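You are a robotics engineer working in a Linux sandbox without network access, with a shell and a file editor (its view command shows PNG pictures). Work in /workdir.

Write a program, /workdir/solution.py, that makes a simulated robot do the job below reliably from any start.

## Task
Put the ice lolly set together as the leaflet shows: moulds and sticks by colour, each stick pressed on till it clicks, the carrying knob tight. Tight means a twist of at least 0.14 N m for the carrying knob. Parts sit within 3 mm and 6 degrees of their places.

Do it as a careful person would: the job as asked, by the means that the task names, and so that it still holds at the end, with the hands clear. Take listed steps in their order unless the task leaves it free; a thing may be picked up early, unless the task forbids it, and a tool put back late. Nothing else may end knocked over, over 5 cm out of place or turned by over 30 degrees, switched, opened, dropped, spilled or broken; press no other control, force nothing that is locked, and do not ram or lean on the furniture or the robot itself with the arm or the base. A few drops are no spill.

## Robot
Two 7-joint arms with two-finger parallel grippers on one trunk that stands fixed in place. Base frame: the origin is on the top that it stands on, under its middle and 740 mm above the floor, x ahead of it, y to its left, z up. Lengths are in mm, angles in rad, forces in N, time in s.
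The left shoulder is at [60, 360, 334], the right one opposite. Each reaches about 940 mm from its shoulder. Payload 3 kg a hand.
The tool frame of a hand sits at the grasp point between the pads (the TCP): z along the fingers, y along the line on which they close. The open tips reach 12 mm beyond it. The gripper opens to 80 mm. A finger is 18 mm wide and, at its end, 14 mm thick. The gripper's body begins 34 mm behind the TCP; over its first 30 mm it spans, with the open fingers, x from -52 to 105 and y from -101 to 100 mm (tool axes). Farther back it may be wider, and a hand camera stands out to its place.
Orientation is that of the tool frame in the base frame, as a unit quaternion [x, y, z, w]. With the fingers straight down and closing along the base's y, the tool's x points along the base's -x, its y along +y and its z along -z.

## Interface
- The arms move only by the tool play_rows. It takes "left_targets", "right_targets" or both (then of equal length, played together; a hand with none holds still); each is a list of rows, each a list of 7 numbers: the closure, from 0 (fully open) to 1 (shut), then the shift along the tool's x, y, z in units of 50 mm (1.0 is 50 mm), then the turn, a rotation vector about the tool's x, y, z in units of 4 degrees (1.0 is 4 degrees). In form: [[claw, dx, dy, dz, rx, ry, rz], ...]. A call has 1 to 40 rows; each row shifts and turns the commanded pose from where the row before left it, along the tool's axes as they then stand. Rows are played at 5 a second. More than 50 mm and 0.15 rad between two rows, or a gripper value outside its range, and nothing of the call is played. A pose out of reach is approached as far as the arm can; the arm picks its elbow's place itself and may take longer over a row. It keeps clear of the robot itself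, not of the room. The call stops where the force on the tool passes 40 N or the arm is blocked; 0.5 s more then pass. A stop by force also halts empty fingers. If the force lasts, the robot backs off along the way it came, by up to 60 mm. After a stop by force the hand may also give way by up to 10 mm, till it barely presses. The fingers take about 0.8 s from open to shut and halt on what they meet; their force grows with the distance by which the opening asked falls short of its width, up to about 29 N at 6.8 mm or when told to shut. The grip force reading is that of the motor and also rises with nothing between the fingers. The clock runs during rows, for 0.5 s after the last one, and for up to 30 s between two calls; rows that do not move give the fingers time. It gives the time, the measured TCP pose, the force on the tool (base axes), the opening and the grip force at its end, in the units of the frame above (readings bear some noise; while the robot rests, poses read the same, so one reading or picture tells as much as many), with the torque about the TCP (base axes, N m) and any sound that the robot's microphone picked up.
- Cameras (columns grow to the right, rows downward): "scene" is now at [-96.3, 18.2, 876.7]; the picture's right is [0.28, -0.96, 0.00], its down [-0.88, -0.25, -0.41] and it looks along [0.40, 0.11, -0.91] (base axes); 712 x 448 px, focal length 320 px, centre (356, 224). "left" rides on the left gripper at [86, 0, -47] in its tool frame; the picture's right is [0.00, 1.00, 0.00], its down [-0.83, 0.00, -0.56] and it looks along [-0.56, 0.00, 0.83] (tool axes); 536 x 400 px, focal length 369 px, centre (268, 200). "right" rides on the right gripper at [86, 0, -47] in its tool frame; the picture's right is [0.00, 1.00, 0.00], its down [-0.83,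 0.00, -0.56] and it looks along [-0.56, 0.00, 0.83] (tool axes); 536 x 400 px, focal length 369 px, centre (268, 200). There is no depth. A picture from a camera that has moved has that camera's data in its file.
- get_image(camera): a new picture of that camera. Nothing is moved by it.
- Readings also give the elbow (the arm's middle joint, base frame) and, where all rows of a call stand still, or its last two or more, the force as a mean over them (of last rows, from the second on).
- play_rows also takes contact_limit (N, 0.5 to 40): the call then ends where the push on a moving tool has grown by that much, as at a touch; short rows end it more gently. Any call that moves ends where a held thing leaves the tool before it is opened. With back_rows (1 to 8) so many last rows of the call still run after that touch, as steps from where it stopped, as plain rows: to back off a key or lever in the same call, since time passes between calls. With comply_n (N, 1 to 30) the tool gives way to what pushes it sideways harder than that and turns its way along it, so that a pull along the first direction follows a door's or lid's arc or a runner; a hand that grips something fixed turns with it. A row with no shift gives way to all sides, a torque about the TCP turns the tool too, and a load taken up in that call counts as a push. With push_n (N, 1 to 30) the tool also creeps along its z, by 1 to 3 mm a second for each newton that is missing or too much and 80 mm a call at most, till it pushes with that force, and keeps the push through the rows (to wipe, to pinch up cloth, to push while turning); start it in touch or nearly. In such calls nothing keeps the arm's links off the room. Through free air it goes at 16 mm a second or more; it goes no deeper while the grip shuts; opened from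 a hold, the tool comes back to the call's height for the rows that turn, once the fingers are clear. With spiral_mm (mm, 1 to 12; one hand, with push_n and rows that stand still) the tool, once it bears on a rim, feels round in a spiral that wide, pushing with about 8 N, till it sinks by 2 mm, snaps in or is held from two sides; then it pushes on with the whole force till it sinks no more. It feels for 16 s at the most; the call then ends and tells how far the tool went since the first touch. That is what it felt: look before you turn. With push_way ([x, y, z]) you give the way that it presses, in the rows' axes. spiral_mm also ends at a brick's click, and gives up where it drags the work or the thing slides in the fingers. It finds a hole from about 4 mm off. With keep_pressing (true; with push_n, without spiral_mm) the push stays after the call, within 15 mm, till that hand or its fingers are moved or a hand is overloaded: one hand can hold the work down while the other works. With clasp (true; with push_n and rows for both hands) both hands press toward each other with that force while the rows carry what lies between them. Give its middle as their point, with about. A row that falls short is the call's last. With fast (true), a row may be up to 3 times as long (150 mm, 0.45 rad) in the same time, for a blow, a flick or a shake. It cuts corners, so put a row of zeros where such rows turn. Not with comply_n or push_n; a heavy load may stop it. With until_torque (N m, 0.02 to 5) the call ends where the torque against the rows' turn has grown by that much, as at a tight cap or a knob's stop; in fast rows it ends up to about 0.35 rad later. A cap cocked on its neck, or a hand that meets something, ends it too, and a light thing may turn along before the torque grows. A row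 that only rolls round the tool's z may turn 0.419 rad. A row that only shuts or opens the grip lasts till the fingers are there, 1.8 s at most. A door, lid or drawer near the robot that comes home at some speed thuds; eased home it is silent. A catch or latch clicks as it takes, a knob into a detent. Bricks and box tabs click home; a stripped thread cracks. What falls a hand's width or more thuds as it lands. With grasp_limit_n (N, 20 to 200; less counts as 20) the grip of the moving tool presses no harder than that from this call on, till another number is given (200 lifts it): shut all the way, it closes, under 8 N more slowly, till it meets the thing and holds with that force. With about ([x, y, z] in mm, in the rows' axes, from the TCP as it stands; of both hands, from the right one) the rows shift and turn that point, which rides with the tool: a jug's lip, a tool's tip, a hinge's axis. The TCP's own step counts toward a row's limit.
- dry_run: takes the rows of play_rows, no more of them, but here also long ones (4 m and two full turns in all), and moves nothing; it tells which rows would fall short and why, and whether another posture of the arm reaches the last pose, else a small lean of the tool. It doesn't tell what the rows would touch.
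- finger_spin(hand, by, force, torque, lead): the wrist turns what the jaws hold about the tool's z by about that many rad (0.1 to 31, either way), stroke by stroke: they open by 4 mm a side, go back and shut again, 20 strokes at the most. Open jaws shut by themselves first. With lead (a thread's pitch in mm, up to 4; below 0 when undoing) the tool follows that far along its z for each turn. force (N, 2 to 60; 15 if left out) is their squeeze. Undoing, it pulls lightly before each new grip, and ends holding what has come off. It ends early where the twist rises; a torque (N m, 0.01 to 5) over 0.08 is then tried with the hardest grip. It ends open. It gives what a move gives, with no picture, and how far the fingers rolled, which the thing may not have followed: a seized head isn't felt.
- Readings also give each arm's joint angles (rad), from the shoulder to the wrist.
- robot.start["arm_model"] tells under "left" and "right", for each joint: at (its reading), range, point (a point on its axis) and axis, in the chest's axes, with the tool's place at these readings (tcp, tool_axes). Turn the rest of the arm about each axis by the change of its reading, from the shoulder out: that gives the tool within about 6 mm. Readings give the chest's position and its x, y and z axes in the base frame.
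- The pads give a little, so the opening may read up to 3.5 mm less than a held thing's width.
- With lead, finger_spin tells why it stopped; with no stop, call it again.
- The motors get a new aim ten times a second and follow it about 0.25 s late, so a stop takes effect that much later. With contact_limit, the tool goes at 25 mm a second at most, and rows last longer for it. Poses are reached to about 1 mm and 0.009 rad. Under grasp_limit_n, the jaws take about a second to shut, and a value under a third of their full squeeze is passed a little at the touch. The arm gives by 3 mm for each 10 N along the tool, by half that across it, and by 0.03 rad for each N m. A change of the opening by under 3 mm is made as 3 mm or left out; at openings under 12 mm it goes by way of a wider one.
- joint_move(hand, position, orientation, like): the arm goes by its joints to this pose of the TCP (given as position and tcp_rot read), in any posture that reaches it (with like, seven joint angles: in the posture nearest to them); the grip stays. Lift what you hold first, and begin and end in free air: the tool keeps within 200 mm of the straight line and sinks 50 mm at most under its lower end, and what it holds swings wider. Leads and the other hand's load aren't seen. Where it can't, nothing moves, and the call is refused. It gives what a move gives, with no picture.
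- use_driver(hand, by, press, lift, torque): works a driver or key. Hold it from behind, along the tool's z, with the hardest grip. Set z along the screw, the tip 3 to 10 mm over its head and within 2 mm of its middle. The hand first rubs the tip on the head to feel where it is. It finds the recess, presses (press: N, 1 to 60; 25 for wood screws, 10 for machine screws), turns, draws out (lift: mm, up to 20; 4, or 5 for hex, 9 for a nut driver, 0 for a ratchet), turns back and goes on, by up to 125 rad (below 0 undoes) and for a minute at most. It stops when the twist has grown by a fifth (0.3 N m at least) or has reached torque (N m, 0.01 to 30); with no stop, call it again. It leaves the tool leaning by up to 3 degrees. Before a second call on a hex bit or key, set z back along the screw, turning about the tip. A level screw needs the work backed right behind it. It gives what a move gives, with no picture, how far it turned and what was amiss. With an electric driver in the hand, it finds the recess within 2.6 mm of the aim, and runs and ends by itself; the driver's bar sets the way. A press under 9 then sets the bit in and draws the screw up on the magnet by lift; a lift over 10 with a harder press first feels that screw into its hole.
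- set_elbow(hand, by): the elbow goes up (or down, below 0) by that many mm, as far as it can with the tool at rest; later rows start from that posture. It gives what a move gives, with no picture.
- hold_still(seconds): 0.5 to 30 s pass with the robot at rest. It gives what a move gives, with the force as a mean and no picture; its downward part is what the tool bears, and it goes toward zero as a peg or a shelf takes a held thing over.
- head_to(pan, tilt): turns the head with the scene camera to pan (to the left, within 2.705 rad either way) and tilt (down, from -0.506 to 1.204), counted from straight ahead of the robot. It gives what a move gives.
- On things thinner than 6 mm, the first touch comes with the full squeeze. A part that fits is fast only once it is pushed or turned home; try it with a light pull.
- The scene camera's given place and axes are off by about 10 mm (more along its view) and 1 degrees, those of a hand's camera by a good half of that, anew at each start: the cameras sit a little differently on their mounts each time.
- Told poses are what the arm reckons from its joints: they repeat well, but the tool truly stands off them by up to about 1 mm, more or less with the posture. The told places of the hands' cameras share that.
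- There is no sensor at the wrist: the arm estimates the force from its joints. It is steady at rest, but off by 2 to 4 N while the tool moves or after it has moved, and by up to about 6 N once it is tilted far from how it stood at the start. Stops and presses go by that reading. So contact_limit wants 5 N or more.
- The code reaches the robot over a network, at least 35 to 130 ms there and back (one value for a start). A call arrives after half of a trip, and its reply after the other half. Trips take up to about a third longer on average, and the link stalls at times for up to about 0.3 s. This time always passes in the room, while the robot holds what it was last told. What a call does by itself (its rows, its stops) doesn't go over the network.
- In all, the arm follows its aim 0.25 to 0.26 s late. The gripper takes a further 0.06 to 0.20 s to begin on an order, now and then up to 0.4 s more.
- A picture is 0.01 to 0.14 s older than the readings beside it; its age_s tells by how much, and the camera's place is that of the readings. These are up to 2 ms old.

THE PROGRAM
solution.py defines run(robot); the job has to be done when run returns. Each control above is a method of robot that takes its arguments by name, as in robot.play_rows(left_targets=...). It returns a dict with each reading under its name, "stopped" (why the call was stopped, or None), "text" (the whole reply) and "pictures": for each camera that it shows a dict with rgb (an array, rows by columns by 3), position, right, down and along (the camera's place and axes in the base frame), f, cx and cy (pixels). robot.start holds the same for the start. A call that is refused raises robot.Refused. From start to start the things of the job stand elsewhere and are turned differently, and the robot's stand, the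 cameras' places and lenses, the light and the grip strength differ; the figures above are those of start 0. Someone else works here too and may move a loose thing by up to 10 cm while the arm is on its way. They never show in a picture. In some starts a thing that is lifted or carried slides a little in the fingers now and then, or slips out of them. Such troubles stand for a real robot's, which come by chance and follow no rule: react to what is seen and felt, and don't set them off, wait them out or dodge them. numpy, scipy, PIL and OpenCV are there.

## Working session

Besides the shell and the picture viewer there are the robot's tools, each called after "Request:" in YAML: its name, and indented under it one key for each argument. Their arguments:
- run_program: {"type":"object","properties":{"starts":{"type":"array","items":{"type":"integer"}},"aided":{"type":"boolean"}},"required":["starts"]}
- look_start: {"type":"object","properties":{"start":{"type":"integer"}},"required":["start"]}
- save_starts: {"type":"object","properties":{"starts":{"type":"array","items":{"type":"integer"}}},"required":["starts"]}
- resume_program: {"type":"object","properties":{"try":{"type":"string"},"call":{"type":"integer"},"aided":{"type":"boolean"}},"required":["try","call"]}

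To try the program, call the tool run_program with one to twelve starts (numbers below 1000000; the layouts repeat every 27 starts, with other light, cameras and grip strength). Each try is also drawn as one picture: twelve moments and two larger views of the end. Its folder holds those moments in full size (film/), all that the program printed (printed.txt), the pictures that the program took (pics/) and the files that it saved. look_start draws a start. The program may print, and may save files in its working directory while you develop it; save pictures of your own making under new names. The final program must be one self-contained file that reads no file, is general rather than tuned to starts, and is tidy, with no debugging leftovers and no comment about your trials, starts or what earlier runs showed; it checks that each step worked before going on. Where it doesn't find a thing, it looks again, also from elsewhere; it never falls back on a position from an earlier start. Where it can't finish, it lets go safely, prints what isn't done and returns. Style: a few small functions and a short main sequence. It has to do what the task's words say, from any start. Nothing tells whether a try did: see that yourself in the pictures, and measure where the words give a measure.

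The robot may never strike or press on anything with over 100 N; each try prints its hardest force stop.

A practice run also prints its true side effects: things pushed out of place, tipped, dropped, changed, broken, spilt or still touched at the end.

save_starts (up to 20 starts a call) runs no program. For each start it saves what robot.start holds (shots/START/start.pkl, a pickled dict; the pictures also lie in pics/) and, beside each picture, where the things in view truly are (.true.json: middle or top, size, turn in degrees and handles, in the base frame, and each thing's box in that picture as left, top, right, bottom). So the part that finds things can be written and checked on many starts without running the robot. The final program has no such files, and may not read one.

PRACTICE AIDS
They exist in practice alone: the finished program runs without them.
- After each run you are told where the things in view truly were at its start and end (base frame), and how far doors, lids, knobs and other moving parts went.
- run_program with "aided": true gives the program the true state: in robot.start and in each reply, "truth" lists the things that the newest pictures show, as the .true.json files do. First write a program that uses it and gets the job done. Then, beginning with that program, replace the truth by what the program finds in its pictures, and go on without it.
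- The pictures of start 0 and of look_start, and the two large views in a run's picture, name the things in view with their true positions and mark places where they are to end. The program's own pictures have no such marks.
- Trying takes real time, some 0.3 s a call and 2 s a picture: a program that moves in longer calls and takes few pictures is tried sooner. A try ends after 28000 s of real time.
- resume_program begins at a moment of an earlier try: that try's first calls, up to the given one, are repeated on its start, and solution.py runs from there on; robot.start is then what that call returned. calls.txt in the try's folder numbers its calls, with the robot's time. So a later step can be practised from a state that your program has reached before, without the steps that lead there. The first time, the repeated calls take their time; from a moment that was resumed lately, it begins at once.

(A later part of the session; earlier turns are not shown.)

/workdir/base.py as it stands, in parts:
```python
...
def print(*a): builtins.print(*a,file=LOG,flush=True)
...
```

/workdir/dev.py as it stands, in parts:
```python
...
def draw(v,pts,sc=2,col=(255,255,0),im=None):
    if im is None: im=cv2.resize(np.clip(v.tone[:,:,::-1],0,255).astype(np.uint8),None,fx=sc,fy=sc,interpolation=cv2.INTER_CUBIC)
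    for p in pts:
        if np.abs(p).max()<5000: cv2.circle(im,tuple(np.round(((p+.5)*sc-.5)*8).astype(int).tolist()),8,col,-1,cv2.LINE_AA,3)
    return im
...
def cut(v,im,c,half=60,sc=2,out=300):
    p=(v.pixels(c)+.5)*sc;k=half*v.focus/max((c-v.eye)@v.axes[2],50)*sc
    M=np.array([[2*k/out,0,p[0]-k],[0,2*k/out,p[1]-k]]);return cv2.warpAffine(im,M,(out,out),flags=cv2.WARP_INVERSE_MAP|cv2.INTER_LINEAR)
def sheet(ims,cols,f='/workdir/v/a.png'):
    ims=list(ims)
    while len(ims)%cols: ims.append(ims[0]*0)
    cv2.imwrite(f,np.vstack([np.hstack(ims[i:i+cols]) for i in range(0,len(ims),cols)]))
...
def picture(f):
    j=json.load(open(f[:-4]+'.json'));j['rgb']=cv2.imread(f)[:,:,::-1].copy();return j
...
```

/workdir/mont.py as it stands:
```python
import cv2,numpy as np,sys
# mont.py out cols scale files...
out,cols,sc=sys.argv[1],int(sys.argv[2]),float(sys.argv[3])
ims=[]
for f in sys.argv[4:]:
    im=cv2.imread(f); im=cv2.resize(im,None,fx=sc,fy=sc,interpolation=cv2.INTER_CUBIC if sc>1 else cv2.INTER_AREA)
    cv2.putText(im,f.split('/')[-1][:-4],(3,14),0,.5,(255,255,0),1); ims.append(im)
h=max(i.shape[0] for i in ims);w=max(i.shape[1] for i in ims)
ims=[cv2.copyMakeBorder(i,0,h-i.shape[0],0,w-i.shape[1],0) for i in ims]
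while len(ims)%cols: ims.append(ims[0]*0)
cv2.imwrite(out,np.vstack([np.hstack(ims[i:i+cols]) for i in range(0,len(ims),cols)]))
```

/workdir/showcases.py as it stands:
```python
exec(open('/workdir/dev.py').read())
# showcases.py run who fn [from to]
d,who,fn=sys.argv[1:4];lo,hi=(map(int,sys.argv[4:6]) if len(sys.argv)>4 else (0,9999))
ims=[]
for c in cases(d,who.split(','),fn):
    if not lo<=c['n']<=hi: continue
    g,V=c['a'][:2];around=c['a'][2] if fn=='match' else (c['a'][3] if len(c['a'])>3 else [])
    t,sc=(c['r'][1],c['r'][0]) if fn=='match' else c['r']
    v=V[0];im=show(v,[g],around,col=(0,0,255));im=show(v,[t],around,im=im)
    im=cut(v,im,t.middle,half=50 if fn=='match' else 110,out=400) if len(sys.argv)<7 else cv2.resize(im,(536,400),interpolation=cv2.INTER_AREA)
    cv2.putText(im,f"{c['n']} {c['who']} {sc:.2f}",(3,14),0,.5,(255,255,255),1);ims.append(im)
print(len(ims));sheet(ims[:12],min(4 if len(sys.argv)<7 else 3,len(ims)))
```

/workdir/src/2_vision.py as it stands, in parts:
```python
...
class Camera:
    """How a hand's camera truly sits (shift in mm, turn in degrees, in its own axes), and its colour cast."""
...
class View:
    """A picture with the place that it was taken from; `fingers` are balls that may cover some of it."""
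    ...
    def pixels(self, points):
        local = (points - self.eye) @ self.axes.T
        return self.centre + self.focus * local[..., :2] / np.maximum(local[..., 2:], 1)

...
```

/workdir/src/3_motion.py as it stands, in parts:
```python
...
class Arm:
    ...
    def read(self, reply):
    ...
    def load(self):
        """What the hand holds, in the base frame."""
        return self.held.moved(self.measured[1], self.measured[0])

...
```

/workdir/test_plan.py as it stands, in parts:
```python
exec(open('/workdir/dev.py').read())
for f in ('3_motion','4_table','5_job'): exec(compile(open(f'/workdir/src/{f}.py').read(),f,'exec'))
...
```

```bash
cd /workdir && for s in 0 9 21; do echo == $s; grep -v "^ *\(line\|play\|swing\)" runs/027_start$s/printed.txt | tail -15; done; wc -l runs/027_start*/log.txt; head -50 runs/027_start0/log.txt
```

```text
== 0
setback: the yellow stick is not in its place
setback: the right arm found no way
the set is put together
== 9
setback: the yellow stick is not in its place
the set is put together
== 21
setback: the stand is not where it was
setback: the stand is not where it was
setback: the white mould was laid down to be taken anew
setback: the right arm found no way
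setback: the carrying knob is not as it should be in the hand
setback: the stand is not where it was
setback: the carrying knob was laid down to be taken anew
setback: the carrying knob is not as it should be in the hand
setback: the leaflet is not to be seen
setback: the leaflet is not to be seen
setback: the leaflet is not to be seen
setback: the leaflet is not to be seen
not done: grey knob
  271 runs/027_start0/log.txt
  264 runs/027_start21/log.txt
  208 runs/027_start4/log.txt
  230 runs/027_start9/log.txt
  973 total
[ 10    14] find_block -> leaflet [515.9  51.6   0. ] -0 
[ 16    23] calibrate -> left [ 2.6 -2.5 -6.1  0.2  0.1 -0.1] stand [192.  59.   0.] 103.5 | err [-1.  0.] 0.5 
[ 24    38] find_block -> leaflet [518.   56.5   0. ] 0 
[ 30    46] calibrate -> right [-1.4 -3.  -4.4  0.1  0.4  0.4] stand [192.5  60.7   0. ] 103.6 | err [-0.5  1.7] 0.6 
[ 30    46] find_block -> leaflet [515.7  53.1   0. ] 0 
[ 30    46] find_block -> mould holder [292.6 299.2   0. ] -4 
[ 30    46] find_block -> stick holder [ 300.1 -184.5    0. ] -1 
[ 30    46] take_stock -> missing [] stand [192.2  59.7   0. ] 103.6 | err [-0.8  0.7] 0.6 
      carrying knob [418.4 350.1  23.3] 97
      red stick [ 212.2 -247.9   42.8] 13 (14s)
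[ 30    46] advance ======== ('mould', 'blue')
[ 30    46] choose_grasp -> right h66 pitch -30 d0 open 55 cost 4.5 z [-3.2  3.9 -8.6] (4s)
[ 33    69] see_again -> blue mould mid [292.8 236.9  41.4] tilt 0.0 | err [-1.2  2.9 -0.6] true tilt 0 score 0.50 
[ 36    74] close_on -> gap 37.0 at [293.  236.6  69.8] q [ 0.8  0.7  0.4  2.   0.6  0.4 -1.8] 
[ 39    78] see_held -> held [34.8 -0.5 53.6] [-28.5  -0.1 -49.7] scores 0.48 0.60 blue mould mid [150.4  18.1 189.7] tilt 0.2 | err [0.4 1.1 1.7] true tilt 0 
[ 41    82] see_held -> held [33.8 -0.4 53.9] [-27.7  -0.4 -50.2] scores 0.52 0.53 blue mould mid [147.3  17.6  85.8] tilt 1.0 | err [0.3 1.6 1.8] true tilt 0 
[ 41    82] see_stand -> [193.1  60.9   0.2] 103.6 | err [0.1 1.9] 0.6 edges 0.54 
[ 43    85]     play_rows right {'contact_limit': 9} [144.8  17.   96.1] gap 36.8 F [ 1.  -2.   1.1] stopped in row 3 (right hand): the force on the tool changed by as much as was asked; the commanded pose now lies on the row's line, as far along as the tool got 
[ 44    87]     play_rows right {'push_n': 8} [144.9  17.1  88. ] gap 36.8 F [ 0.7 -3.   2.5]  
[ 44    87] press -> False foot z 24.5 
[ 45    98]     play_rows right {'push_n': 9, 'spiral_mm': 3} [146.2  13.1  77. ] gap 35.9 F [ 0.7 -2.   2.6] stopped in row 8 (right hand): it sank and bears again, or is held from two sides; the commanded pose is now the measured one 
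[ 45    98]        {'t': 97.6, 'the right tool went since the first touch': [1.4, -4.3, -0.5]}
[ 45    98] press -> True foot z 13.5 
[ 48   100] see_stand -> [194.   59.1  -0. ] 104.8 | err [1.  2.1] -0.2 edges 0.59 
[ 48   100] check_seat -> True score 0.47 blue mould mid [149.7  15.7  50.5] tilt 0.3 | err [0.7 1.7 0.5] true tilt 0 
[ 48   100] advance ======== ('mould', 'green')
[ 48   100] choose_grasp -> right h66 pitch -30 d0 open 55 cost 6.0 z [-3.2  3.8 -8.7] (4s)
[ 51   107] see_again -> green mould mid [212.4 242.1  41.1] tilt 0.0 | err [-1.6  3.1 -0.9] true tilt 0 score 0.50 
[ 54   112] close_on -> gap 36.8 at [211.9 242.   69.9] q [ 0.8  0.6  0.5  2.1  0.7  0.3 -1.7] 
[ 57   116] see_held -> held [34.7 -0.6 56.1] [-30.3  -0.  -48.7] scores 0.52 0.59 green mould mid [134.3  76.2 188. ] tilt 1.5 | err [-2.7  0.2  0. ] true tilt 0 
[ 59   120] see_held -> held [34.2 -1.  56.3] [-30.1   0.4 -48.8] scores 0.50 0.53 green mould mid [133.1  75.5  86.5] tilt 0.4 | err [-3.9  0.5 -0.5] true tilt 2 
[ 59   120] see_stand -> [194.   59.2   0.6] 104.8 | err [1.  2.2] -0.2 edges 0.43 
[ 61   123]     play_rows right {'contact_limit': 9} [133.9  75.7  98.2] gap 36.8 F [ 0.5 -2.2  1.9] stopped in row 4 (right hand): the force on the tool changed by as much as was asked; the commanded pose now lies on the row's line, as far along as the tool got 
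[ 62   125]     play_rows right {'push_n': 8} [134.   75.6  89.6] gap 36.8 F [ 0.4 -2.   2.8]  
[ 62   125] press -> False foot z 23.7 
[ 63   144]     play_rows right {'push_n': 9, 'spiral_mm': 3} [133.6  71.1  76.6] gap 35.7 F [ 4.1 -9.  10.4]  
[ 63   144]        {'t': 144.1, 'the right tool went since the first touch': [0.0, -4.3, -1.4]}
[ 63   144] press -> True foot z 10.7 
[ 66   147] see_stand -> [197.5  57.    0.7] 105.8 | err [1.5 2. ] -0.2 edges 0.52 
[ 66   147] check_seat -> True score 0.48 green mould mid [137.1  72.2  50.9] tilt 0.4 | err [0.1 1.2 0.9] true tilt 0 
[ 66   147] advance ======== ('mould', 'purple')
[ 66   147] choose_grasp -> right h66 pitch 0 d0 open 55 cost 2.5 z [  0.1   0.1 -10. ] 
[ 69   151] see_again -> purple mould mid [302.9 375.   42.2] tilt 1.9 | err [-0.1  1.   0.2] true tilt 0 score 0.49 
[ 72   156] close_on -> gap 35.9 at [302.  373.9  70.6] q [ 1.2  1.1  0.1  1.1 -0.2  1.  -2.7] 
[ 75   164] see_held -> held [-1.4 -0.1 65.3] [  1.5  -0.1 -57.3] scores 0.41 0.45 purple mould mid [215.8  -3.2 188.2] tilt 1.7 | err [ 0.8 -0.2  1.2] true tilt 2 
[ 75   164] see_stand -> [196.   56.5   0.4] 105.6 | err [-0.   1.5] -0.4 edges 0.65 
[ 77   170] see_held -> held [-1.2  0.  65.1] [  1.5  -0.3 -57.3] scores 0.31 0.31 purple mould mid [212.4  -3.2  86.6] tilt 0.5 | err [0.4 0.8 1.6] true tilt 0 
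[ 77   170] see_stand -> [195.9  56.1   0.6] 105.8 | err [-0.1  1.1] -0.2 edges 0.61 
[ 80   175]     play_rows right {'push_n': 8} [213.5  -3.6  78.1] gap 35.9 F [ 0.2 -3.5  7.6]  
[ 80   175] press -> True foot z 13.0 
```

```bash
cd /workdir && cat shots/21/pics/000_scene.true.json | python -c "
import json,sys
d=json.load(sys.stdin)
for t in (d['things'] if isinstance(d,dict) else d):
    if 'leaflet' in t['name'] or 'holder' in t['name']: print(t)
"; grep -n -B22 -A40 "yellow stick is not in its place" runs/027_start0/log.txt | cut -c1-260
```

```text
124-[188   344] check_seat -> True score 0.61 purple stick mid [211.9  -4.2  85. ] tilt 0.4 | err [-1.1 -0.2  2. ] true tilt 0 
125-[188   344] advance ======== ('stick', 'yellow')
126-[188   344] choose_grasp -> right h64 pitch 15 d0 open 33 cost 3.2 z [-1.7 -1.7 -9.7] (2s)
127-[192   354] see_again -> yellow stick mid [ 341.6 -114.1   43.7] tilt 0.0 | err [ 0.6  1.9 -2.3] true tilt 0 score 0.49 
128-[195   358] close_on -> gap 15.3 at [ 341.6 -114.    70. ] q [ 0.7  0.2  0.   2.6 -0.1  0.6 -0.1] 
129-[198   362] see_held -> held [-29.4   0.2  49.8] [ 32.6   0.2 -47.2] scores 0.33 0.44 yellow stick mid [181.2 116.3 193.4] tilt 19.7 | err [2.2 3.3 3.4] true tilt 0 
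130-[198   362] see_stand -> [196.5  56.6   1.6] 105.6 | err [0.5 1.6] -0.4 edges 0.61 
131-[200   366] see_held -> held [-29.8   0.5  49.4] [ 32.9   0.4 -46.9] scores 0.41 0.31 yellow stick mid [180.  116.3 140.8] tilt 1.1 | err [3.  3.3 1.8] true tilt 19 
132-[200   366] see_stand -> [196.9  57.7   1.1] 105.6 | err [0.9 2.7] -0.4 edges 0.56 
133-[202   369]     play_rows right {'contact_limit': 9} [183.7 119.7 143.3] gap 15.1 F [ 1.7 -1.3  1.5] stopped in row 4 (right hand): the force on the tool changed by as much as was asked; the commanded pose now lies on the row's line, as far along as the to
134-[203   372]     play_rows right {'push_n': 8} [183.9 119.3 134.7] gap 15.1 F [ 0.8 -1.7  2.4]  
135-[203   372] press -> False foot z 77.1 
136-[204   376]     play_rows right {'push_n': 9, 'spiral_mm': 3} [178.6 117.5 114.4] gap 15.1 F [ 2.3 -2.1  2.9] stopped in row 8 (right hand): it sank and bears again, or is held from two sides; the commanded pose is now the measured one 
137-[204   376]        {'t': 375.9, 'the right tool went since the first touch': [-3.8, -1.5, -9.5]}
138-[204   376] press -> True foot z 57.0 
139-[205   378]     play_rows right {'push_n': 14} [177.9 118.1 113.4] gap 15.1 F [-1.9 -3.3 13.1]  
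140-[205   378] press -> True foot z 56.1 
141-[206   380]     play_rows right {'push_n': 20} [178.3 118.5 110.1] gap 15.3 F [-1.5 -2.6 15.7]  
142-[206   380] press -> True foot z 52.8 
143-[207   382]     play_rows right {'push_n': 26} [179.8 120.  109.9] gap 15.1 F [-0.1 -2.3 23.5]  
144-[207   382] press -> True foot z 52.5 
145-[210   386] see_stand -> [197.3  56.9   1. ] 105.4 | err [0.3 1.9] -0.6 edges 0.53 
146:[210   386] !! check_seat the yellow stick is not in its place
147-[227   413] find_block -> leaflet [515.6  63.6   0. ] 0 
148-[227   413] find_block -> mould holder [293.  304.2   0. ] -4 
149-[227   413] find_block -> stick holder [ 300.  -184.1    0. ] -1 
150-[227   413] take_stock -> missing [] stand [196.5  55.6   0. ] 105.5 | err [-0.5  0.6] -0.5 
151-      carrying knob [418.2 349.4  23. ] 97
152-      red stick [ 144.4 -245.5   23.9] 120
153-      yellow stick [164.7 105.5  91.5] 37 (12s)
154-[227   413] advance ======== ('stick', 'yellow')
155-[231   432] see_again -> yellow stick mid [167.2 106.9  93.7] tilt 36.9 | err [1.2 1.9 0.7] true tilt 39 score 0.46 
156-[231   432] choose_grasp -> right h64 pitch 0 d0 open 33 cost 3.3 z [-4.9 -3.4 -8. ] 
157-[234   437] see_again -> yellow stick mid [168.9 108.5  93.5] tilt 34.9 | err [2.9 3.5 0.5] true tilt 39 score 0.54 
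158-[237   442] close_on -> gap 15.1 at [181.2 117.2 115.1] q [ 1.   0.5  0.2  2.   0.3  1.2 -2.7] 
159-[241   448] see_held -> held [-2.6  0.2 64.2] [  2.5  -0.3 -57.2] scores 0.41 0.46 yellow stick mid [180.  114.3 187.3] tilt 2.4 | err [-1.   2.3  1.3] true tilt 5 
160-[241   448] see_stand -> [196.6  56.6   1. ] 105.6 | err [-0.4  1.6] -0.4 edges 0.56 
161-[243   451] see_held -> held [-4.8 -0.2 64.1] [  4.9  -0.4 -57.1] scores 0.42 0.42 yellow stick mid [180.1 115.5 140.5] tilt 2.5 | err [-0.9  1.5  2.5] true tilt 2 
162-[243   451] see_stand -> [196.3  56.4   1.1] 105.5 | err [-0.7  1.4] -0.5 edges 0.55 
163-[246   457]     play_rows right {'push_n': 8} [180.1 116.5 112.6] gap 15.1 F [ 0.5 -1.5  7.9]  
164-[246   457] press -> True foot z 48.3 
165-[247   459]     play_rows right {'push_n': 14} [180.2 116.6 111.6] gap 15.1 F [ 1.  -1.8 15.9]  snap
166-[247   459] press -> True foot z 47.3 
167-[250   462] see_stand -> [196.5  56.4   1.2] 105.5 | err [-0.5  1.4] -0.5 edges 0.55 
168-[250   462] check_seat -> True score 0.49 yellow stick mid [180.1 116.4  84.3] tilt 0.7 | err [0.1 0.4 1.3] true tilt 0 
169-[250   462] advance ======== ('stick', 'white')
170-[250   462] choose_grasp -> left h64 pitch 0 d0 open 33 cost 2.5 z [ -0.5   0.5 -10. ] 
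171-[256   477] see_again -> white stick mid [ 336.5 -254.9   48.9] tilt 0.0 | err [-1.5  0.1  2.9] true tilt 0 score 0.52 
172-[259   482] close_on -> gap 15.1 at [ 336.6 -254.7   75.3] q [ 1.   0.7  0.2  1.7 -0.2  0.7  0.7] 
173-[262   486] see_held -> held [-0.9 -1.1 64.4] [  0.9   0.4 -57.3] scores 0.29 0.29 white stick mid [256.3  40.6 187.7] tilt 1.0 | err [-1.7  0.6  2.7] true tilt 0 
174-[262   486] see_stand -> [195.8  55.2   1.1] 105.3 | err [-1.2  0.2] -0.7 edges 0.62 
175-[264   489] see_held -> held [-0.6 -0.9 64.7] [  0.6   0.4 -57.3] scores 0.30 0.31 white stick mid [255.6  40.1 140.2] tilt 0.5 | err [-1.4  0.1  3.2] true tilt 1 
176-[264   489] see_stand -> [196.   55.5   0.8] 105.3 | err [-1.   0.5] -0.7 edges 0.57 
177-[267   495]     play_rows left {'push_n': 8} [256.2  40.4 112.1] gap 15.1 F [ 2.  -0.7  6.3]  snap
178-[267   495] press -> True foot z 47.4 
179-[270   498] see_stand -> [195.9  55.5   1. ] 105.3 | err [-1.1  0.5] -0.7 edges 0.59 
180-[270   498] check_seat -> True score 0.56 white stick mid [255.6  40.1  85.5] tilt 0.5 | err [-1.4  0.1  2.5] true tilt 0 
181-[270   498] advance ======== ('stick', 'red')
182-[275   504] see_again -> red stick mid [ 144.3 -245.2   24.1] tilt 119.3 | err [-0.7  0.8  0.1] true tilt 119 score 0.65 
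183-[275   504] choose_grasp -> left h10 pitch -135.0 d7 open 24 cost 11.7 z [-2.7  2.  -9.4] (8s)
184-[278   516] see_again -> red stick mid [ 145.4 -246.1   24.1] tilt 119.6 | err [ 0.4 -0.1  0.1] true tilt 119 score 0.66 
185-[281   521] close_on -> gap 4.8 at [ 171.4 -249.    44.7] q [ 1.1  0.8  0.2  1.7  0.1  1.  -1.7] 
186-[282   523] hand_over left
```

```bash
cd /workdir && grep -n -B22 -A25 "yellow stick is not in its place" runs/027_start9/log.txt | cut -c1-260; grep -n -B12 -A5 "found no way" runs/027_start0/log.txt | cut -c1-260
```

```text
124-[187   322] check_seat -> True score 0.47 purple stick mid [200.2 -31.2  85.1] tilt 0.7 | err [ 0.2 -0.2  2.1] true tilt 0 
125-[187   322] advance ======== ('stick', 'yellow')
126-[187   322] choose_grasp -> right h64 pitch 15 d0 open 33 cost 3.1 z [-2.1 -1.5 -9.7] (2s)
127-[191   331] see_again -> yellow stick mid [ 343.1 -148.8   44.6] tilt 0.0 | err [ 0.1  0.2 -1.4] true tilt 0 score 0.48 
128-[194   335] close_on -> gap 15.1 at [ 342.9 -148.6   71. ] q [ 0.6  0.1  0.   2.7 -0.   0.6 -0. ] 
129-[197   339] see_held -> held [-29.3   0.4  50.7] [ 31.8   0.2 -47.7] scores 0.31 0.43 yellow stick mid [196.9  94.3 193.2] tilt 18.9 | err [1.9 2.3 4.2] true tilt 0 
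130-[197   339] see_stand -> [197.7  31.2   1.4] 92.2 | err [-0.3  0.2] 0.2 edges 0.65 
131-[199   343] see_held -> held [-29.6   0.2  50.4] [ 32.5  -0.  -47.2] scores 0.43 0.41 yellow stick mid [194.7  92.7 141.1] tilt 1.3 | err [2.7 2.7 3.1] true tilt 18 
132-[199   343] see_stand -> [198.3  31.7   1.4] 92.1 | err [0.3 0.7] 0.1 edges 0.63 
133-[201   346]     play_rows right {'contact_limit': 9} [197.9  96.4 145.9] gap 15.1 F [0.6 1.4 2.1] stopped in row 4 (right hand): the force on the tool changed by as much as was asked; the commanded pose now lies on the row's line, as far along as the tool 
134-[202   348]     play_rows right {'push_n': 8} [198.9  97.  145. ] gap 15.1 F [-0.3  0.4  7.3]  
135-[202   348] press -> False foot z 86.7 
136-[203   360]     play_rows right {'push_n': 9, 'spiral_mm': 3} [198.3  90.  114.7] gap 15.1 F [ 0.4 -0.6  3.3] stopped in row 8 (right hand): it sank and bears again, or is held from two sides; the commanded pose is now the measured one 
137-[203   360]        {'t': 359.9, 'the right tool went since the first touch': [-0.7, -7.0, -30.3]}
138-[203   360] press -> True foot z 56.3 
139-[204   362]     play_rows right {'push_n': 14} [198.4  90.1 114.1] gap 15.1 F [-1.3 -3.5 13.9]  
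140-[204   362] press -> True foot z 55.7 
141-[205   364]     play_rows right {'push_n': 20} [198.8  90.7 112.5] gap 15.1 F [-1.6 -3.6 17.7]  
142-[205   364] press -> True foot z 54.1 
143-[206   366]     play_rows right {'push_n': 26} [199.5  92.3 110.7] gap 15.1 F [ 0.  -2.4 23.3]  
144-[206   366] press -> True foot z 52.3 
145-[209   370] see_stand -> [198.2  31.8   1. ] 92.0 | err [0.2 0.8] 0.0 edges 0.59 
146:[209   370] !! check_seat the yellow stick is not in its place
147-[226   397] find_block -> leaflet [ 511.  -106.9    0. ] -0 
148-[226   397] find_block -> mould holder [281.3 287.9   0. ] 5 
149-[226   397] find_block -> stick holder [ 303.5 -219.     0. ] 0 
150-[226   397] take_stock -> missing [] stand [198.   30.7   0. ] 92.0 | err [ 0.  -0.3] -0.0 
151-      carrying knob [345.2 355.5  31.9] 81
152-      yellow stick [182.2  78.3  91.8] 41 (12s)
153-[226   397] advance ======== ('stick', 'yellow')
154-[230   415] see_again -> yellow stick mid [186.6  80.5  93.6] tilt 37.8 | err [0.6 0.5 0.6] true tilt 40 score 0.47 
155-[230   415] choose_grasp -> right h64 pitch 0 d0 open 33 cost 3.5 z [-3.7 -4.9 -7.9] 
156-[233   420] see_again -> yellow stick mid [187.3  82.6  93.4] tilt 35.7 | err [1.3 2.6 0.4] true tilt 40 score 0.55 
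157-[236   425] close_on -> gap 14.8 at [197.1  95.  115. ] q [ 1.   0.5  0.3  2.   0.1  1.3 -2.9] 
158-[240   432] see_held -> held [-2.3  0.5 64.6] [  1.5  -0.9 -57.3] scores 0.39 0.45 yellow stick mid [196.5  91.5 188.2] tilt 1.7 | err [-0.5  1.5  2.2] true tilt 5 
159-[240   432] see_stand -> [197.9  31.    0.8] 92.1 | err [-0.1  0. ] 0.1 edges 0.58 
160-[242   435] see_held -> held [-4.4  0.6 64.2] [  4.2  -0.8 -57.1] scores 0.41 0.42 yellow stick mid [196.2  92.4 141. ] tilt 2.8 | err [0.2 0.4 2. ] true tilt 3 
161-[242   435] see_stand -> [197.9  31.4   1.4] 92.1 | err [-0.1  0.4] 0.1 edges 0.57 
162-[245   441]     play_rows right {'push_n': 8} [197.1  93.6 112. ] gap 14.8 F [1.1 0.6 6.5]  snap
163-[245   441] press -> True foot z 47.6 
164-[248   444] see_stand -> [197.7  30.9   1. ] 92.0 | err [-0.3 -0.1] 0.0 edges 0.56 
165-[248   444] check_seat -> True score 0.52 yellow stick mid [195.8  93.   85.7] tilt 0.6 | err [-0.2  0.   2.7] true tilt 0 
166-[248   444] advance ======== ('stick', 'white')
167-[248   444] choose_grasp -> left h64 pitch 0 d0 open 33 cost 1.9 z [-0.1  1.1 -9.9] 
168-[254   457] see_again -> white stick mid [ 338.1 -334.9   47.8] tilt 11.5 | err [ 1.1 -0.9  3.8] true tilt 12 score 0.57 
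169-[257   462] close_on -> gap 14.8 at [ 338.6 -340.1   74.3] q [ 1.1  1.2  0.1  0.8 -0.2  1.3 -1.5] 
170-[260   467] see_held -> held [ 0.7  0.7 65. ] [  0.4  -0.1 -57.3] scores 0.49 0.49 white stick mid [252.9   0.7 187. ] tilt 0.5 | err [ 0.9 -1.3  4. ] true tilt 0 
171-[260   467] see_stand -> [197.7  30.8   1.1] 91.9 | err [-0.3 -0.2] -0.1 edges 0.47 
193-[300   554]     play_rows right {'push_n': 8} [240.8 101.4 110.8] gap 15.1 F [-0.7 -2.4  6.9]  snap
194-[300   554] press -> True foot z 46.9 
195-[303   557] see_stand -> [196.9  56.6   1.6] 105.6 | err [-0.1  1.6] -0.4 edges 0.47 
196-[303   557] check_seat -> True score 0.50 red stick mid [240.7 101.2  85.8] tilt 0.8 | err [0.7 1.2 2.8] true tilt 0 
197-[303   557] advance ======== ('knob', 'grey')
198-[309   570] see_again -> carrying knob mid [418.4 349.2  23.2] tilt 97.2 | err [-0.6  0.2  1.2] true tilt 97 score 0.53 
199-[309   570] choose_grasp -> left h32 pitch -97.5 d0 open 35 cost 8.5 z [-2.1 -2.9 -9.4] 
200-[313   578] see_again -> carrying knob mid [418.4 349.8  23.1] tilt 97.1 | err [-0.6  0.8  1.1] true tilt 97 score 0.56 
201-[316   582] close_on -> gap 16.0 at [411.7 355.1  24.6] q [-0.1  0.3  0.1  2.7  0.6  0.5 -1.2] 
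202-[317   584] hand_over left
203-[325   596] close_on -> gap 36.1 at [328.7   0.6 386.5] q [ 0.7 -0.6  0.1  2.7  1.1  0.6 -1. ] 
204-[328   602] hand_over -> score 0.31 carrying knob mid [329.4  25.7 363.6] tilt 47.6 | err [0.4 1.7 0.6] true tilt 48 
205:[329   604]    REFUSED joint_move right [217. 106. 292.] it found no way there; nothing moved
206:[329   604]    REFUSED joint_move right [267.  57. 265.] it found no way there; nothing moved
207:[329   604]    REFUSED joint_move right [267.  57. 265.] it found no way there; nothing moved
208:[329   604]    REFUSED joint_move right [267.  57. 265.] it found no way there; nothing moved
209:[329   604]    REFUSED joint_move right [267.  57. 265.] it found no way there; nothing moved
210:[330   606]    REFUSED joint_move right [222. 133. 395.] it found no way there; nothing moved
211:[330   606]    REFUSED joint_move right [267.  57. 265.] it found no way there; nothing moved
212:[330   606]    REFUSED joint_move right [267.  57. 265.] it found no way there; nothing moved
213:[330   606]    REFUSED joint_move right [267.  57. 265.] it found no way there; nothing moved
214:[330   606]    REFUSED joint_move right [222. 133. 395.] it found no way there; nothing moved
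215:[331   608]    REFUSED joint_move right [197.  57. 225.] it found no way there; nothing moved
216:[331   608] !! put_in the right arm found no way
217-[346   631] find_block -> leaflet [515.5  64.3   0. ] 0 
218-[346   631] find_block -> mould holder [293.  304.4   0. ] -94 
219-[346   631] find_block -> stick holder [ 299.9 -184.1    0. ] -1 
220-[346   631] take_stock -> missing [] stand [196.6  55.9   0. ] 105.6 | err [-0.4  0.9] -0.4  (3s)
221-[346   631] advance ======== ('knob', 'grey')
222:[347   638]    REFUSED joint_move right [197.  56. 225.] it found no way there; nothing moved
223:[347   638]    REFUSED joint_move right [197.  56. 225.] it found no way there; nothing moved
224:[347   638]    REFUSED joint_move right [197.  56. 315.] it found no way there; nothing moved
225:[347   638]    REFUSED joint_move right [267.  56. 265.] it found no way there; nothing moved
226:[347   638]    REFUSED joint_move right [197.  56. 315.] it found no way there; nothing moved
227:[347   638]    REFUSED joint_move right [197.  56. 315.] it found no way there; nothing moved
228:[347   638]    REFUSED joint_move right [197.  56. 315.] it found no way there; nothing moved
229:[348   640]    REFUSED joint_move right [197.  56. 225.] it found no way there; nothing moved
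230:[348   640]    REFUSED joint_move right [197.  56. 225.] it found no way there; nothing moved
231:[348   640]    REFUSED joint_move right [197.  56. 315.] it found no way there; nothing moved
232:[348   640]    REFUSED joint_move right [267.  56. 265.] it found no way there; nothing moved
233:[348   640]    REFUSED joint_move right [175. -11. 315.] it found no way there; nothing moved
234:[348   640]    REFUSED joint_move right [197.  56. 315.] it found no way there; nothing moved
235:[348   640]    REFUSED joint_move right [222. 132. 395.] it found no way there; nothing moved
236-[351   645] see_held -> held [-0.8 -0.2 75.1] [ -0.1  -0.1 -57.3] scores 0.42 0.43 carrying knob mid [195.9  54.9 190.9] tilt 0.5 | err [-0.1 -0.1 -0.1] true tilt 0 
237-[351   645] see_stand -> [196.6  56.8   1.6] 105.6 | err [-0.4  1.8] -0.4 edges 0.55 
238-[353   649] see_held -> held [-1.1 -0.8 75.1] [ -0.3   0.4 -57.3] scores 0.35 0.35 carrying knob mid [196.7  56.1 120.6] tilt 0.5 | err [ 0.7 -0.9 -0.4] true tilt 1 
239-[353   649] see_stand -> [196.4  56.6   1.8] 105.6 | err [-0.6  1.6] -0.4 edges 0.52 
240-[356   654]     play_rows right {'push_n': 8} [197.3  56.9 131.9] gap 36.1 F [ 0.  -6.7  5.3]  
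```

```bash
cd /workdir && python showcases.py 027_start0 see_held match 198 200
```

```text
4
```

View /workdir/v/a.png

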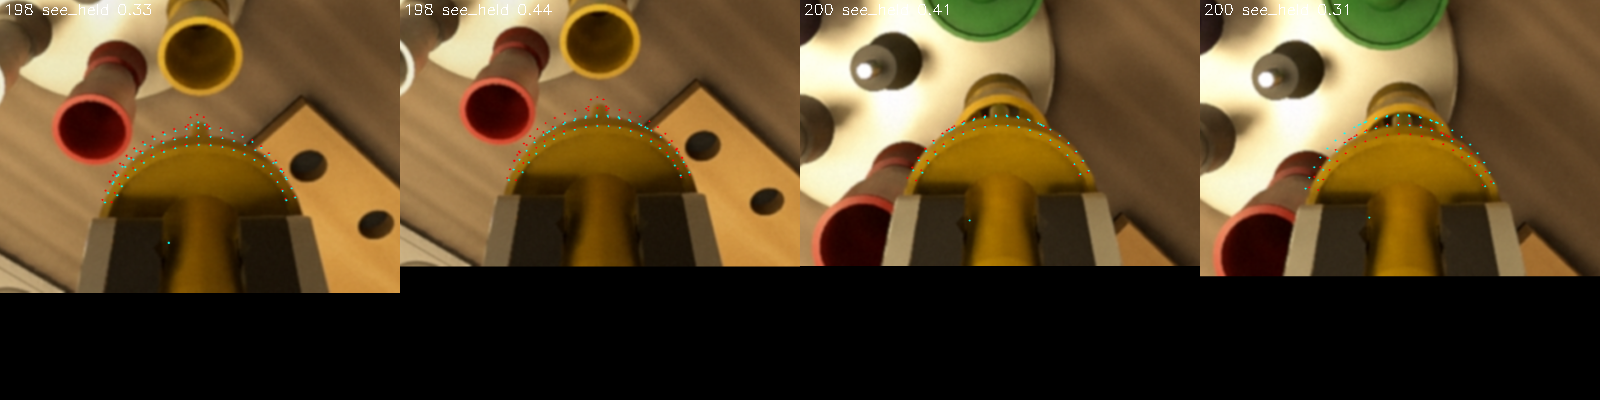

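```bash
cd /workdir && python - <<'E'
import json
for s in (0,21,3):
  for cam in ('scene',):
    d=json.load(open(f'shots/{s}/pics/000_{cam}.true.json'))
    T=d['things'] if isinstance(d,dict) else d
    print([t for t in T if 'leaf' in t['name']])
E
ls runs/027_start21/film; python mont.py v/a.png 2 1 runs/027_start21/film/$(ls runs/027_start21/film | head -1) runs/027_start21/film/$(ls runs/027_start21/film | tail -1) shots/0/pics/000_scene.png shots/3/pics/000_scene.png
```

```text
[]
[]
[{'name': 'ice lolly set leaflet', 'centre': [565.0, 60.0, 133.0], 'size': [420.0, 193.0, 265.0], 'yaw': -90.0, 'tilt': 0, 'foot_top_z': [0.0, 265.0], 'box': [255, 79, 405, 182]}]
00_0s.png
01_35s.png
02_75s.png
03_116s.png
04_166s.png
05_214s.png
06_340s.png
07_425s.png
08_588s.png
09_812s.png
10_903s.png
11_1006s.png
```

View /workdir/v/a.png

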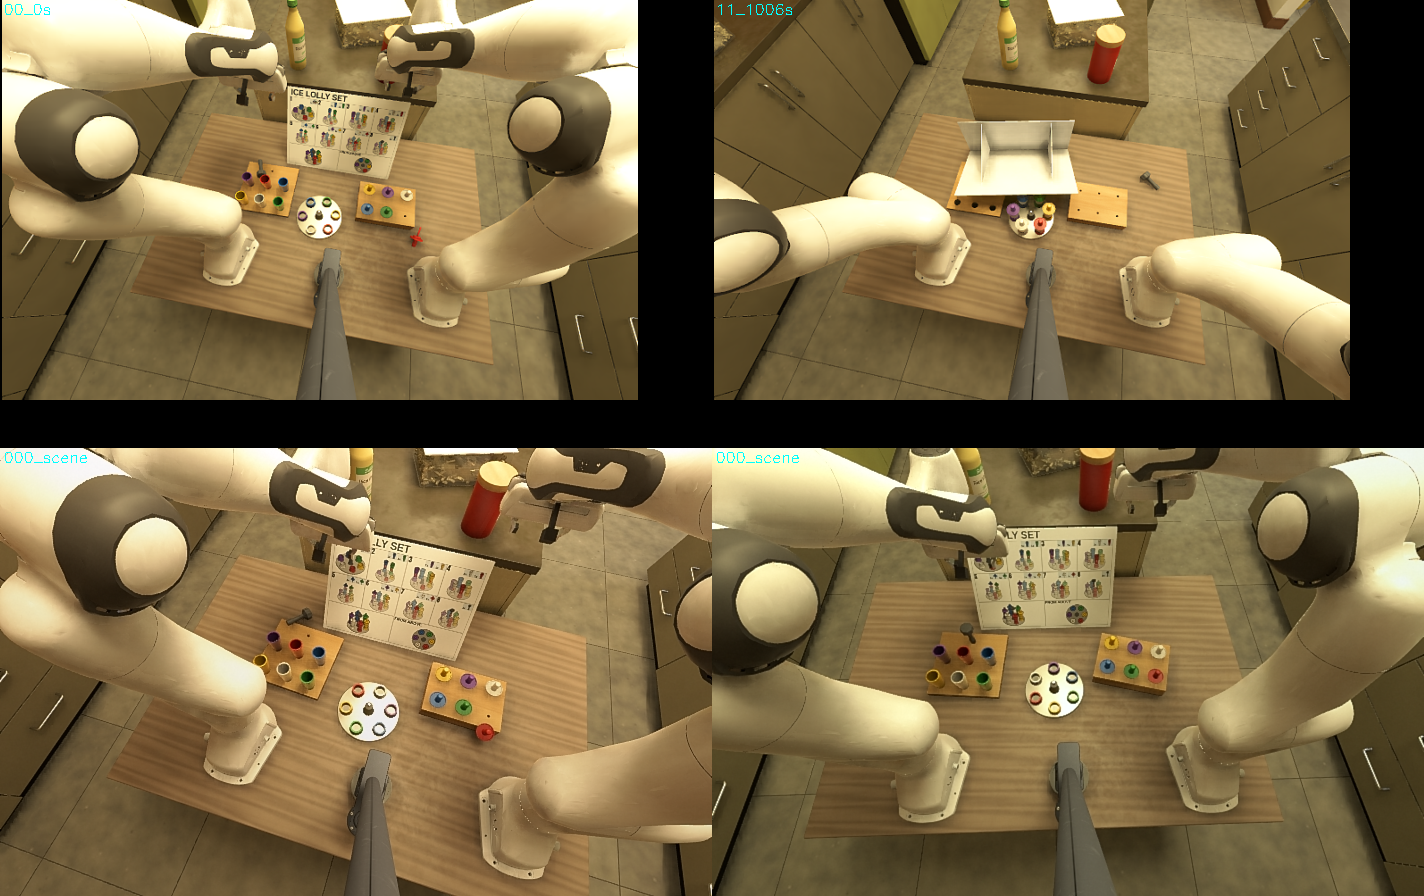

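```bash
cd /workdir && cat > /tmp/leaf.py <<'E'
exec(open('/workdir/dev.py').read())
ims=[]
for s in range(40):
    d=json.load(open(f'/workdir/shots/{s}/pics/000_scene.true.json'))
    T=d['things'] if isinstance(d,dict) else d
    L=[t for t in T if 'leaf' in t['name']]
    if not L: continue
    t=L[0]; print(s,t['centre'],t['size'],t['yaw'],t['box'])
    p=picture(f'/workdir/shots/{s}/pics/000_scene.png')
    v=View(p,Camera(),np.zeros((0,4)))
    c=np.array(t['centre'])*[1,1,0]
    im=None
    for run,col in ((100,(0,0,255)),(130,(0,255,0)),(160,(255,0,0))):
        pts=np.array([c+[-96.5+run*u,210*w,265*u] for u in np.linspace(0,1,12) for w in (-1,1)]+[c+[-96.5+run,210*w,265] for w in np.linspace(-1,1,30)]+[c+[-96.5,210*w,0] for w in np.linspace(-1,1,30)])
        im=draw(v,v.pixels(pts),3,col,im)
    ims.append(cut(v,im,c+[-30,0,130],half=290,sc=3,out=600))
sheet(ims[:6],3)
E
python /tmp/leaf.py
```

```text
1 [615.0, 60.0, 133.0] [420.0, 193.0, 265.0] -90.0 [292, 114, 414, 198]
2 [615.0, 110.0, 133.0] [420.0, 193.0, 265.0] -90.0 [327, 95, 458, 201]
3 [565.0, 60.0, 133.0] [420.0, 193.0, 265.0] -90.0 [255, 79, 405, 182]
8 [615.0, 110.0, 133.0] [420.0, 193.0, 265.0] -90.0 [284, 117, 406, 203]
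10 [615.0, 10.0, 133.0] [420.0, 193.0, 265.0] -90.0 [263, 81, 414, 189]
13 [565.0, -40.0, 133.0] [420.0, 193.0, 265.0] -90.0 [259, 105, 417, 216]
14 [565.0, 110.0, 133.0] [420.0, 193.0, 265.0] -90.0 [280, 99, 424, 210]
16 [565.0, -40.0, 133.0] [420.0, 193.0, 265.0] -90.0 [279, 110, 411, 203]
18 [565.0, -40.0, 133.0] [420.0, 193.0, 265.0] -90.0 [259, 92, 413, 204]
20 [565.0, 10.0, 133.0] [420.0, 193.0, 265.0] -90.0 [298, 107, 430, 195]
22 [568.0, -23.0, 133.0] [420.0, 193.0, 265.0] -90.0 [211, 55, 388, 196]
23 [615.0, 60.0, 133.0] [420.0, 193.0, 265.0] -90.0 [241, 82, 391, 195]
24 [615.0, 60.0, 133.0] [420.0, 193.0, 265.0] -90.0 [282, 75, 453, 197]
29 [615.0, 110.0, 133.0] [420.0, 193.0, 265.0] -90.0 [278, 96, 406, 188]
31 [565.0, 60.0, 133.0] [420.0, 193.0, 265.0] -90.0 [284, 68, 452, 189]
33 [565.0, 60.0, 133.0] [420.0, 193.0, 265.0] -90.0 [291, 132, 424, 227]
34 [565.0, 60.0, 133.0] [420.0, 193.0, 265.0] -90.0 [266, 103, 395, 192]
```

View /workdir/v/a.png

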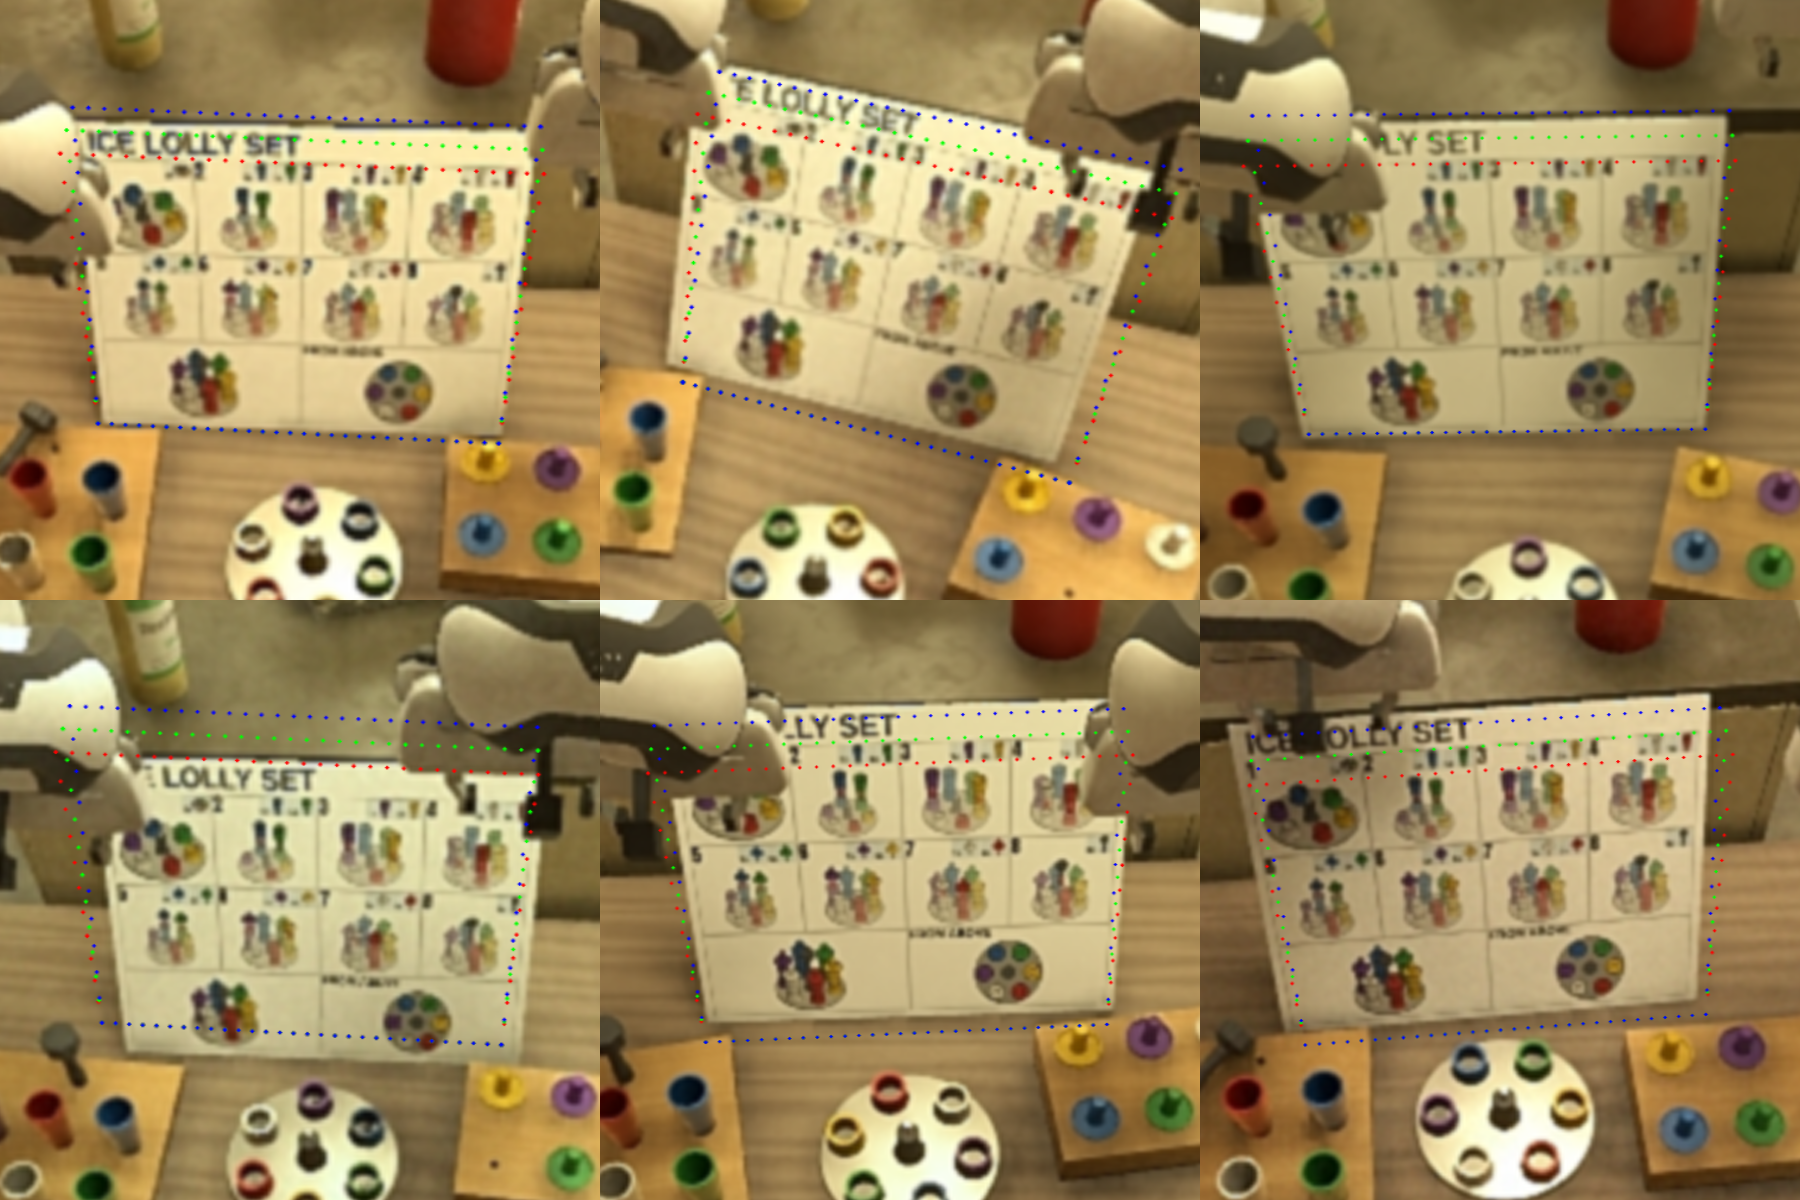

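```bash
cd /workdir && cat exp_path.py; cat runs/028_start21/printed.txt | tail -30; grep -n "^ *46[5-9]" runs/027_start21/calls.txt | cut -c1-400; grep -n "find_block -> leaflet" runs/027_start21/log.txt
```

```text
np.set_printoptions(precision=2,suppress=True,linewidth=200)
def run(robot):
    tb=Table();arms=L,R=Arm(robot,'left',tb),Arm(robot,'right',tb);L.other,R.other=R,L
    tb.leaflet=Block('leaflet',np.array([512.1,36.4,0]));tb.counter=Block('counter',tb.leaflet.foot+EX*365)
    tb.stand=Stand(np.array([205,70.9,0]),281.1,tuple(STEPS[:12]));tb.holders=[Block('mould holder',np.array([288,291.,0])),Block('stick holder',np.array([290,-170.,0]))]
    R.opening=0;R.held=Round('knob','grey',np.array([37.5,0,65.]),unit(np.array([-.5,0,-.866])))
    g=plan_placing(R,R.held);print('start',R.posture,R.position,'goal',g.posture,g.position)
    for chain,_ in zip(R.routes(g.posture),range(3)):
        print('chain',np.array(chain))
        path=np.linspace(R.posture,chain[0],15);print(clearance(R.body(path)[:,4:],[tb.leaflet]),forward('right',path)[0].round().T)
    jm=robot.joint_move
    class P:
        Refused=robot.Refused
        def __getattr__(s,n): return getattr(robot,n)
        def joint_move(s,**k):
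            try: r=jm(**k)
            except robot.Refused as e: print('refused',np.array(k['like']));raise
            print('like',np.array(k['like']),'got',np.array(r['right_joint angles']),r['t'],r['text'][:200]);return r
    R.robot=P();R.travel(g)
start [-0.79 -0.03  0.61  2.81  1.78  0.78  0.51] [ 445.2 -349.6  130.1] goal [ 1.1   0.05 -0.    2.29  0.45  1.18 -2.47] [205.02  70.9  225.04]
chain [[ 1.07 -0.07 -0.    2.19  0.43  1.39 -2.4 ]
 [ 1.1   0.05 -0.    2.29  0.45  1.18 -2.47]]
[40.   40.   30.37 39.08 40.   40.   40.   40.   40.   40.   40.   40.   40.   40.   40.  ] [[ 445.  459.  465.  465.  457.  443.  424.  401.  374.  346.  317.  287.  258.  230.  204.]
 [-350. -307. -262. -216. -172. -130.  -91.  -57.  -26.   -0.   21.   38.   52.   63.   71.]
 [ 130.  146.  162.  177.  192.  207.  221.  234.  247.  259.  270.  282.  293.  305.  317.]]
chain [[ 0.97  0.09  0.    2.11  0.36  1.33 -2.5 ]
 [ 1.1   0.05 -0.    2.29  0.45  1.18 -2.47]]
[40.   40.   25.36 38.55 40.   39.8  30.86 26.99 34.79 40.   40.   40.   40.   40.   40.  ] [[ 445.  460.  468.  470.  465.  456.  442.  425.  405.  383.  361.  339.  317.  295.  275.]
 [-350. -309. -267. -225. -184. -145. -108.  -75.  -45.  -19.    4.   24.   41.   57.   71.]
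 [ 130.  144.  157.  169.  181.  192.  202.  211.  220.  227.  234.  241.  248.  256.  264.]]
chain [[ 1.   -0.28  0.05  2.41  0.42  1.39 -2.43]
 [ 1.1   0.05 -0.    2.29  0.45  1.18 -2.47]]
[40.   40.   37.26 40.   40.   40.   40.   40.   40.   40.   40.   40.   40.   40.   40.  ] [[ 445.  453.  455.  450.  438.  421.  399.  374.  346.  317.  287.  259.  231.  205.  182.]
 [-350. -309. -266. -224. -183. -145. -111.  -81.  -56.  -36.  -20.   -9.   -1.    3.    5.]
 [ 130.  145.  160.  174.  189.  203.  217.  230.  242.  255.  267.  279.  291.  303.  315.]]
like [ 1.07 -0.07 -0.    2.19  0.43  1.39 -2.4 ] got [ 1.   -0.07  0.07  2.18  0.43  1.4  -2.4 ] 884.6 t: 884.6
left_position: [338.0, 274.0, 800.3]
left_tcp_rot: [0.142, 0.953, -0.04, 0.265]
left_force: [-0.8, -3.0, -1.6]
left_wrist_torque: [-0.04, 0.21, 0.04]
left_finger_gap: 79.9
left_grip_force: 0.
465:465 886.1 s play_rows
466:466 887.3 s play_rows
467:467 888.9 s play_rows
468:468 896.0 s joint_move
469:469 897.4 s play_rows
1:[ 10    14] find_block -> leaflet [514.2  26.5   0. ] -1 
3:[ 24    38] find_block -> leaflet [510.   37.3   0. ] -0 
5:[ 30    48] find_block -> leaflet [512.2  36.6   0. ] -0 
68:[127   223] find_block -> leaflet [512.   25.8   0. ] -0 
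80:[147   274] find_block -> leaflet [511.9  25.2   0. ] -0 
90:[169   324] find_block -> leaflet [512.1  36.6   0. ] -0 
206:[365   692] find_block -> leaflet [512.2  36.5   0. ] -0 
233:[413   790] find_block -> leaflet [512.   25.7   0. ] -0 
240:[430   821] find_block -> leaflet [512.   25.8   0. ] -0 
246:[454   860] find_block -> leaflet [512.1  36.4   0. ] -0 
```

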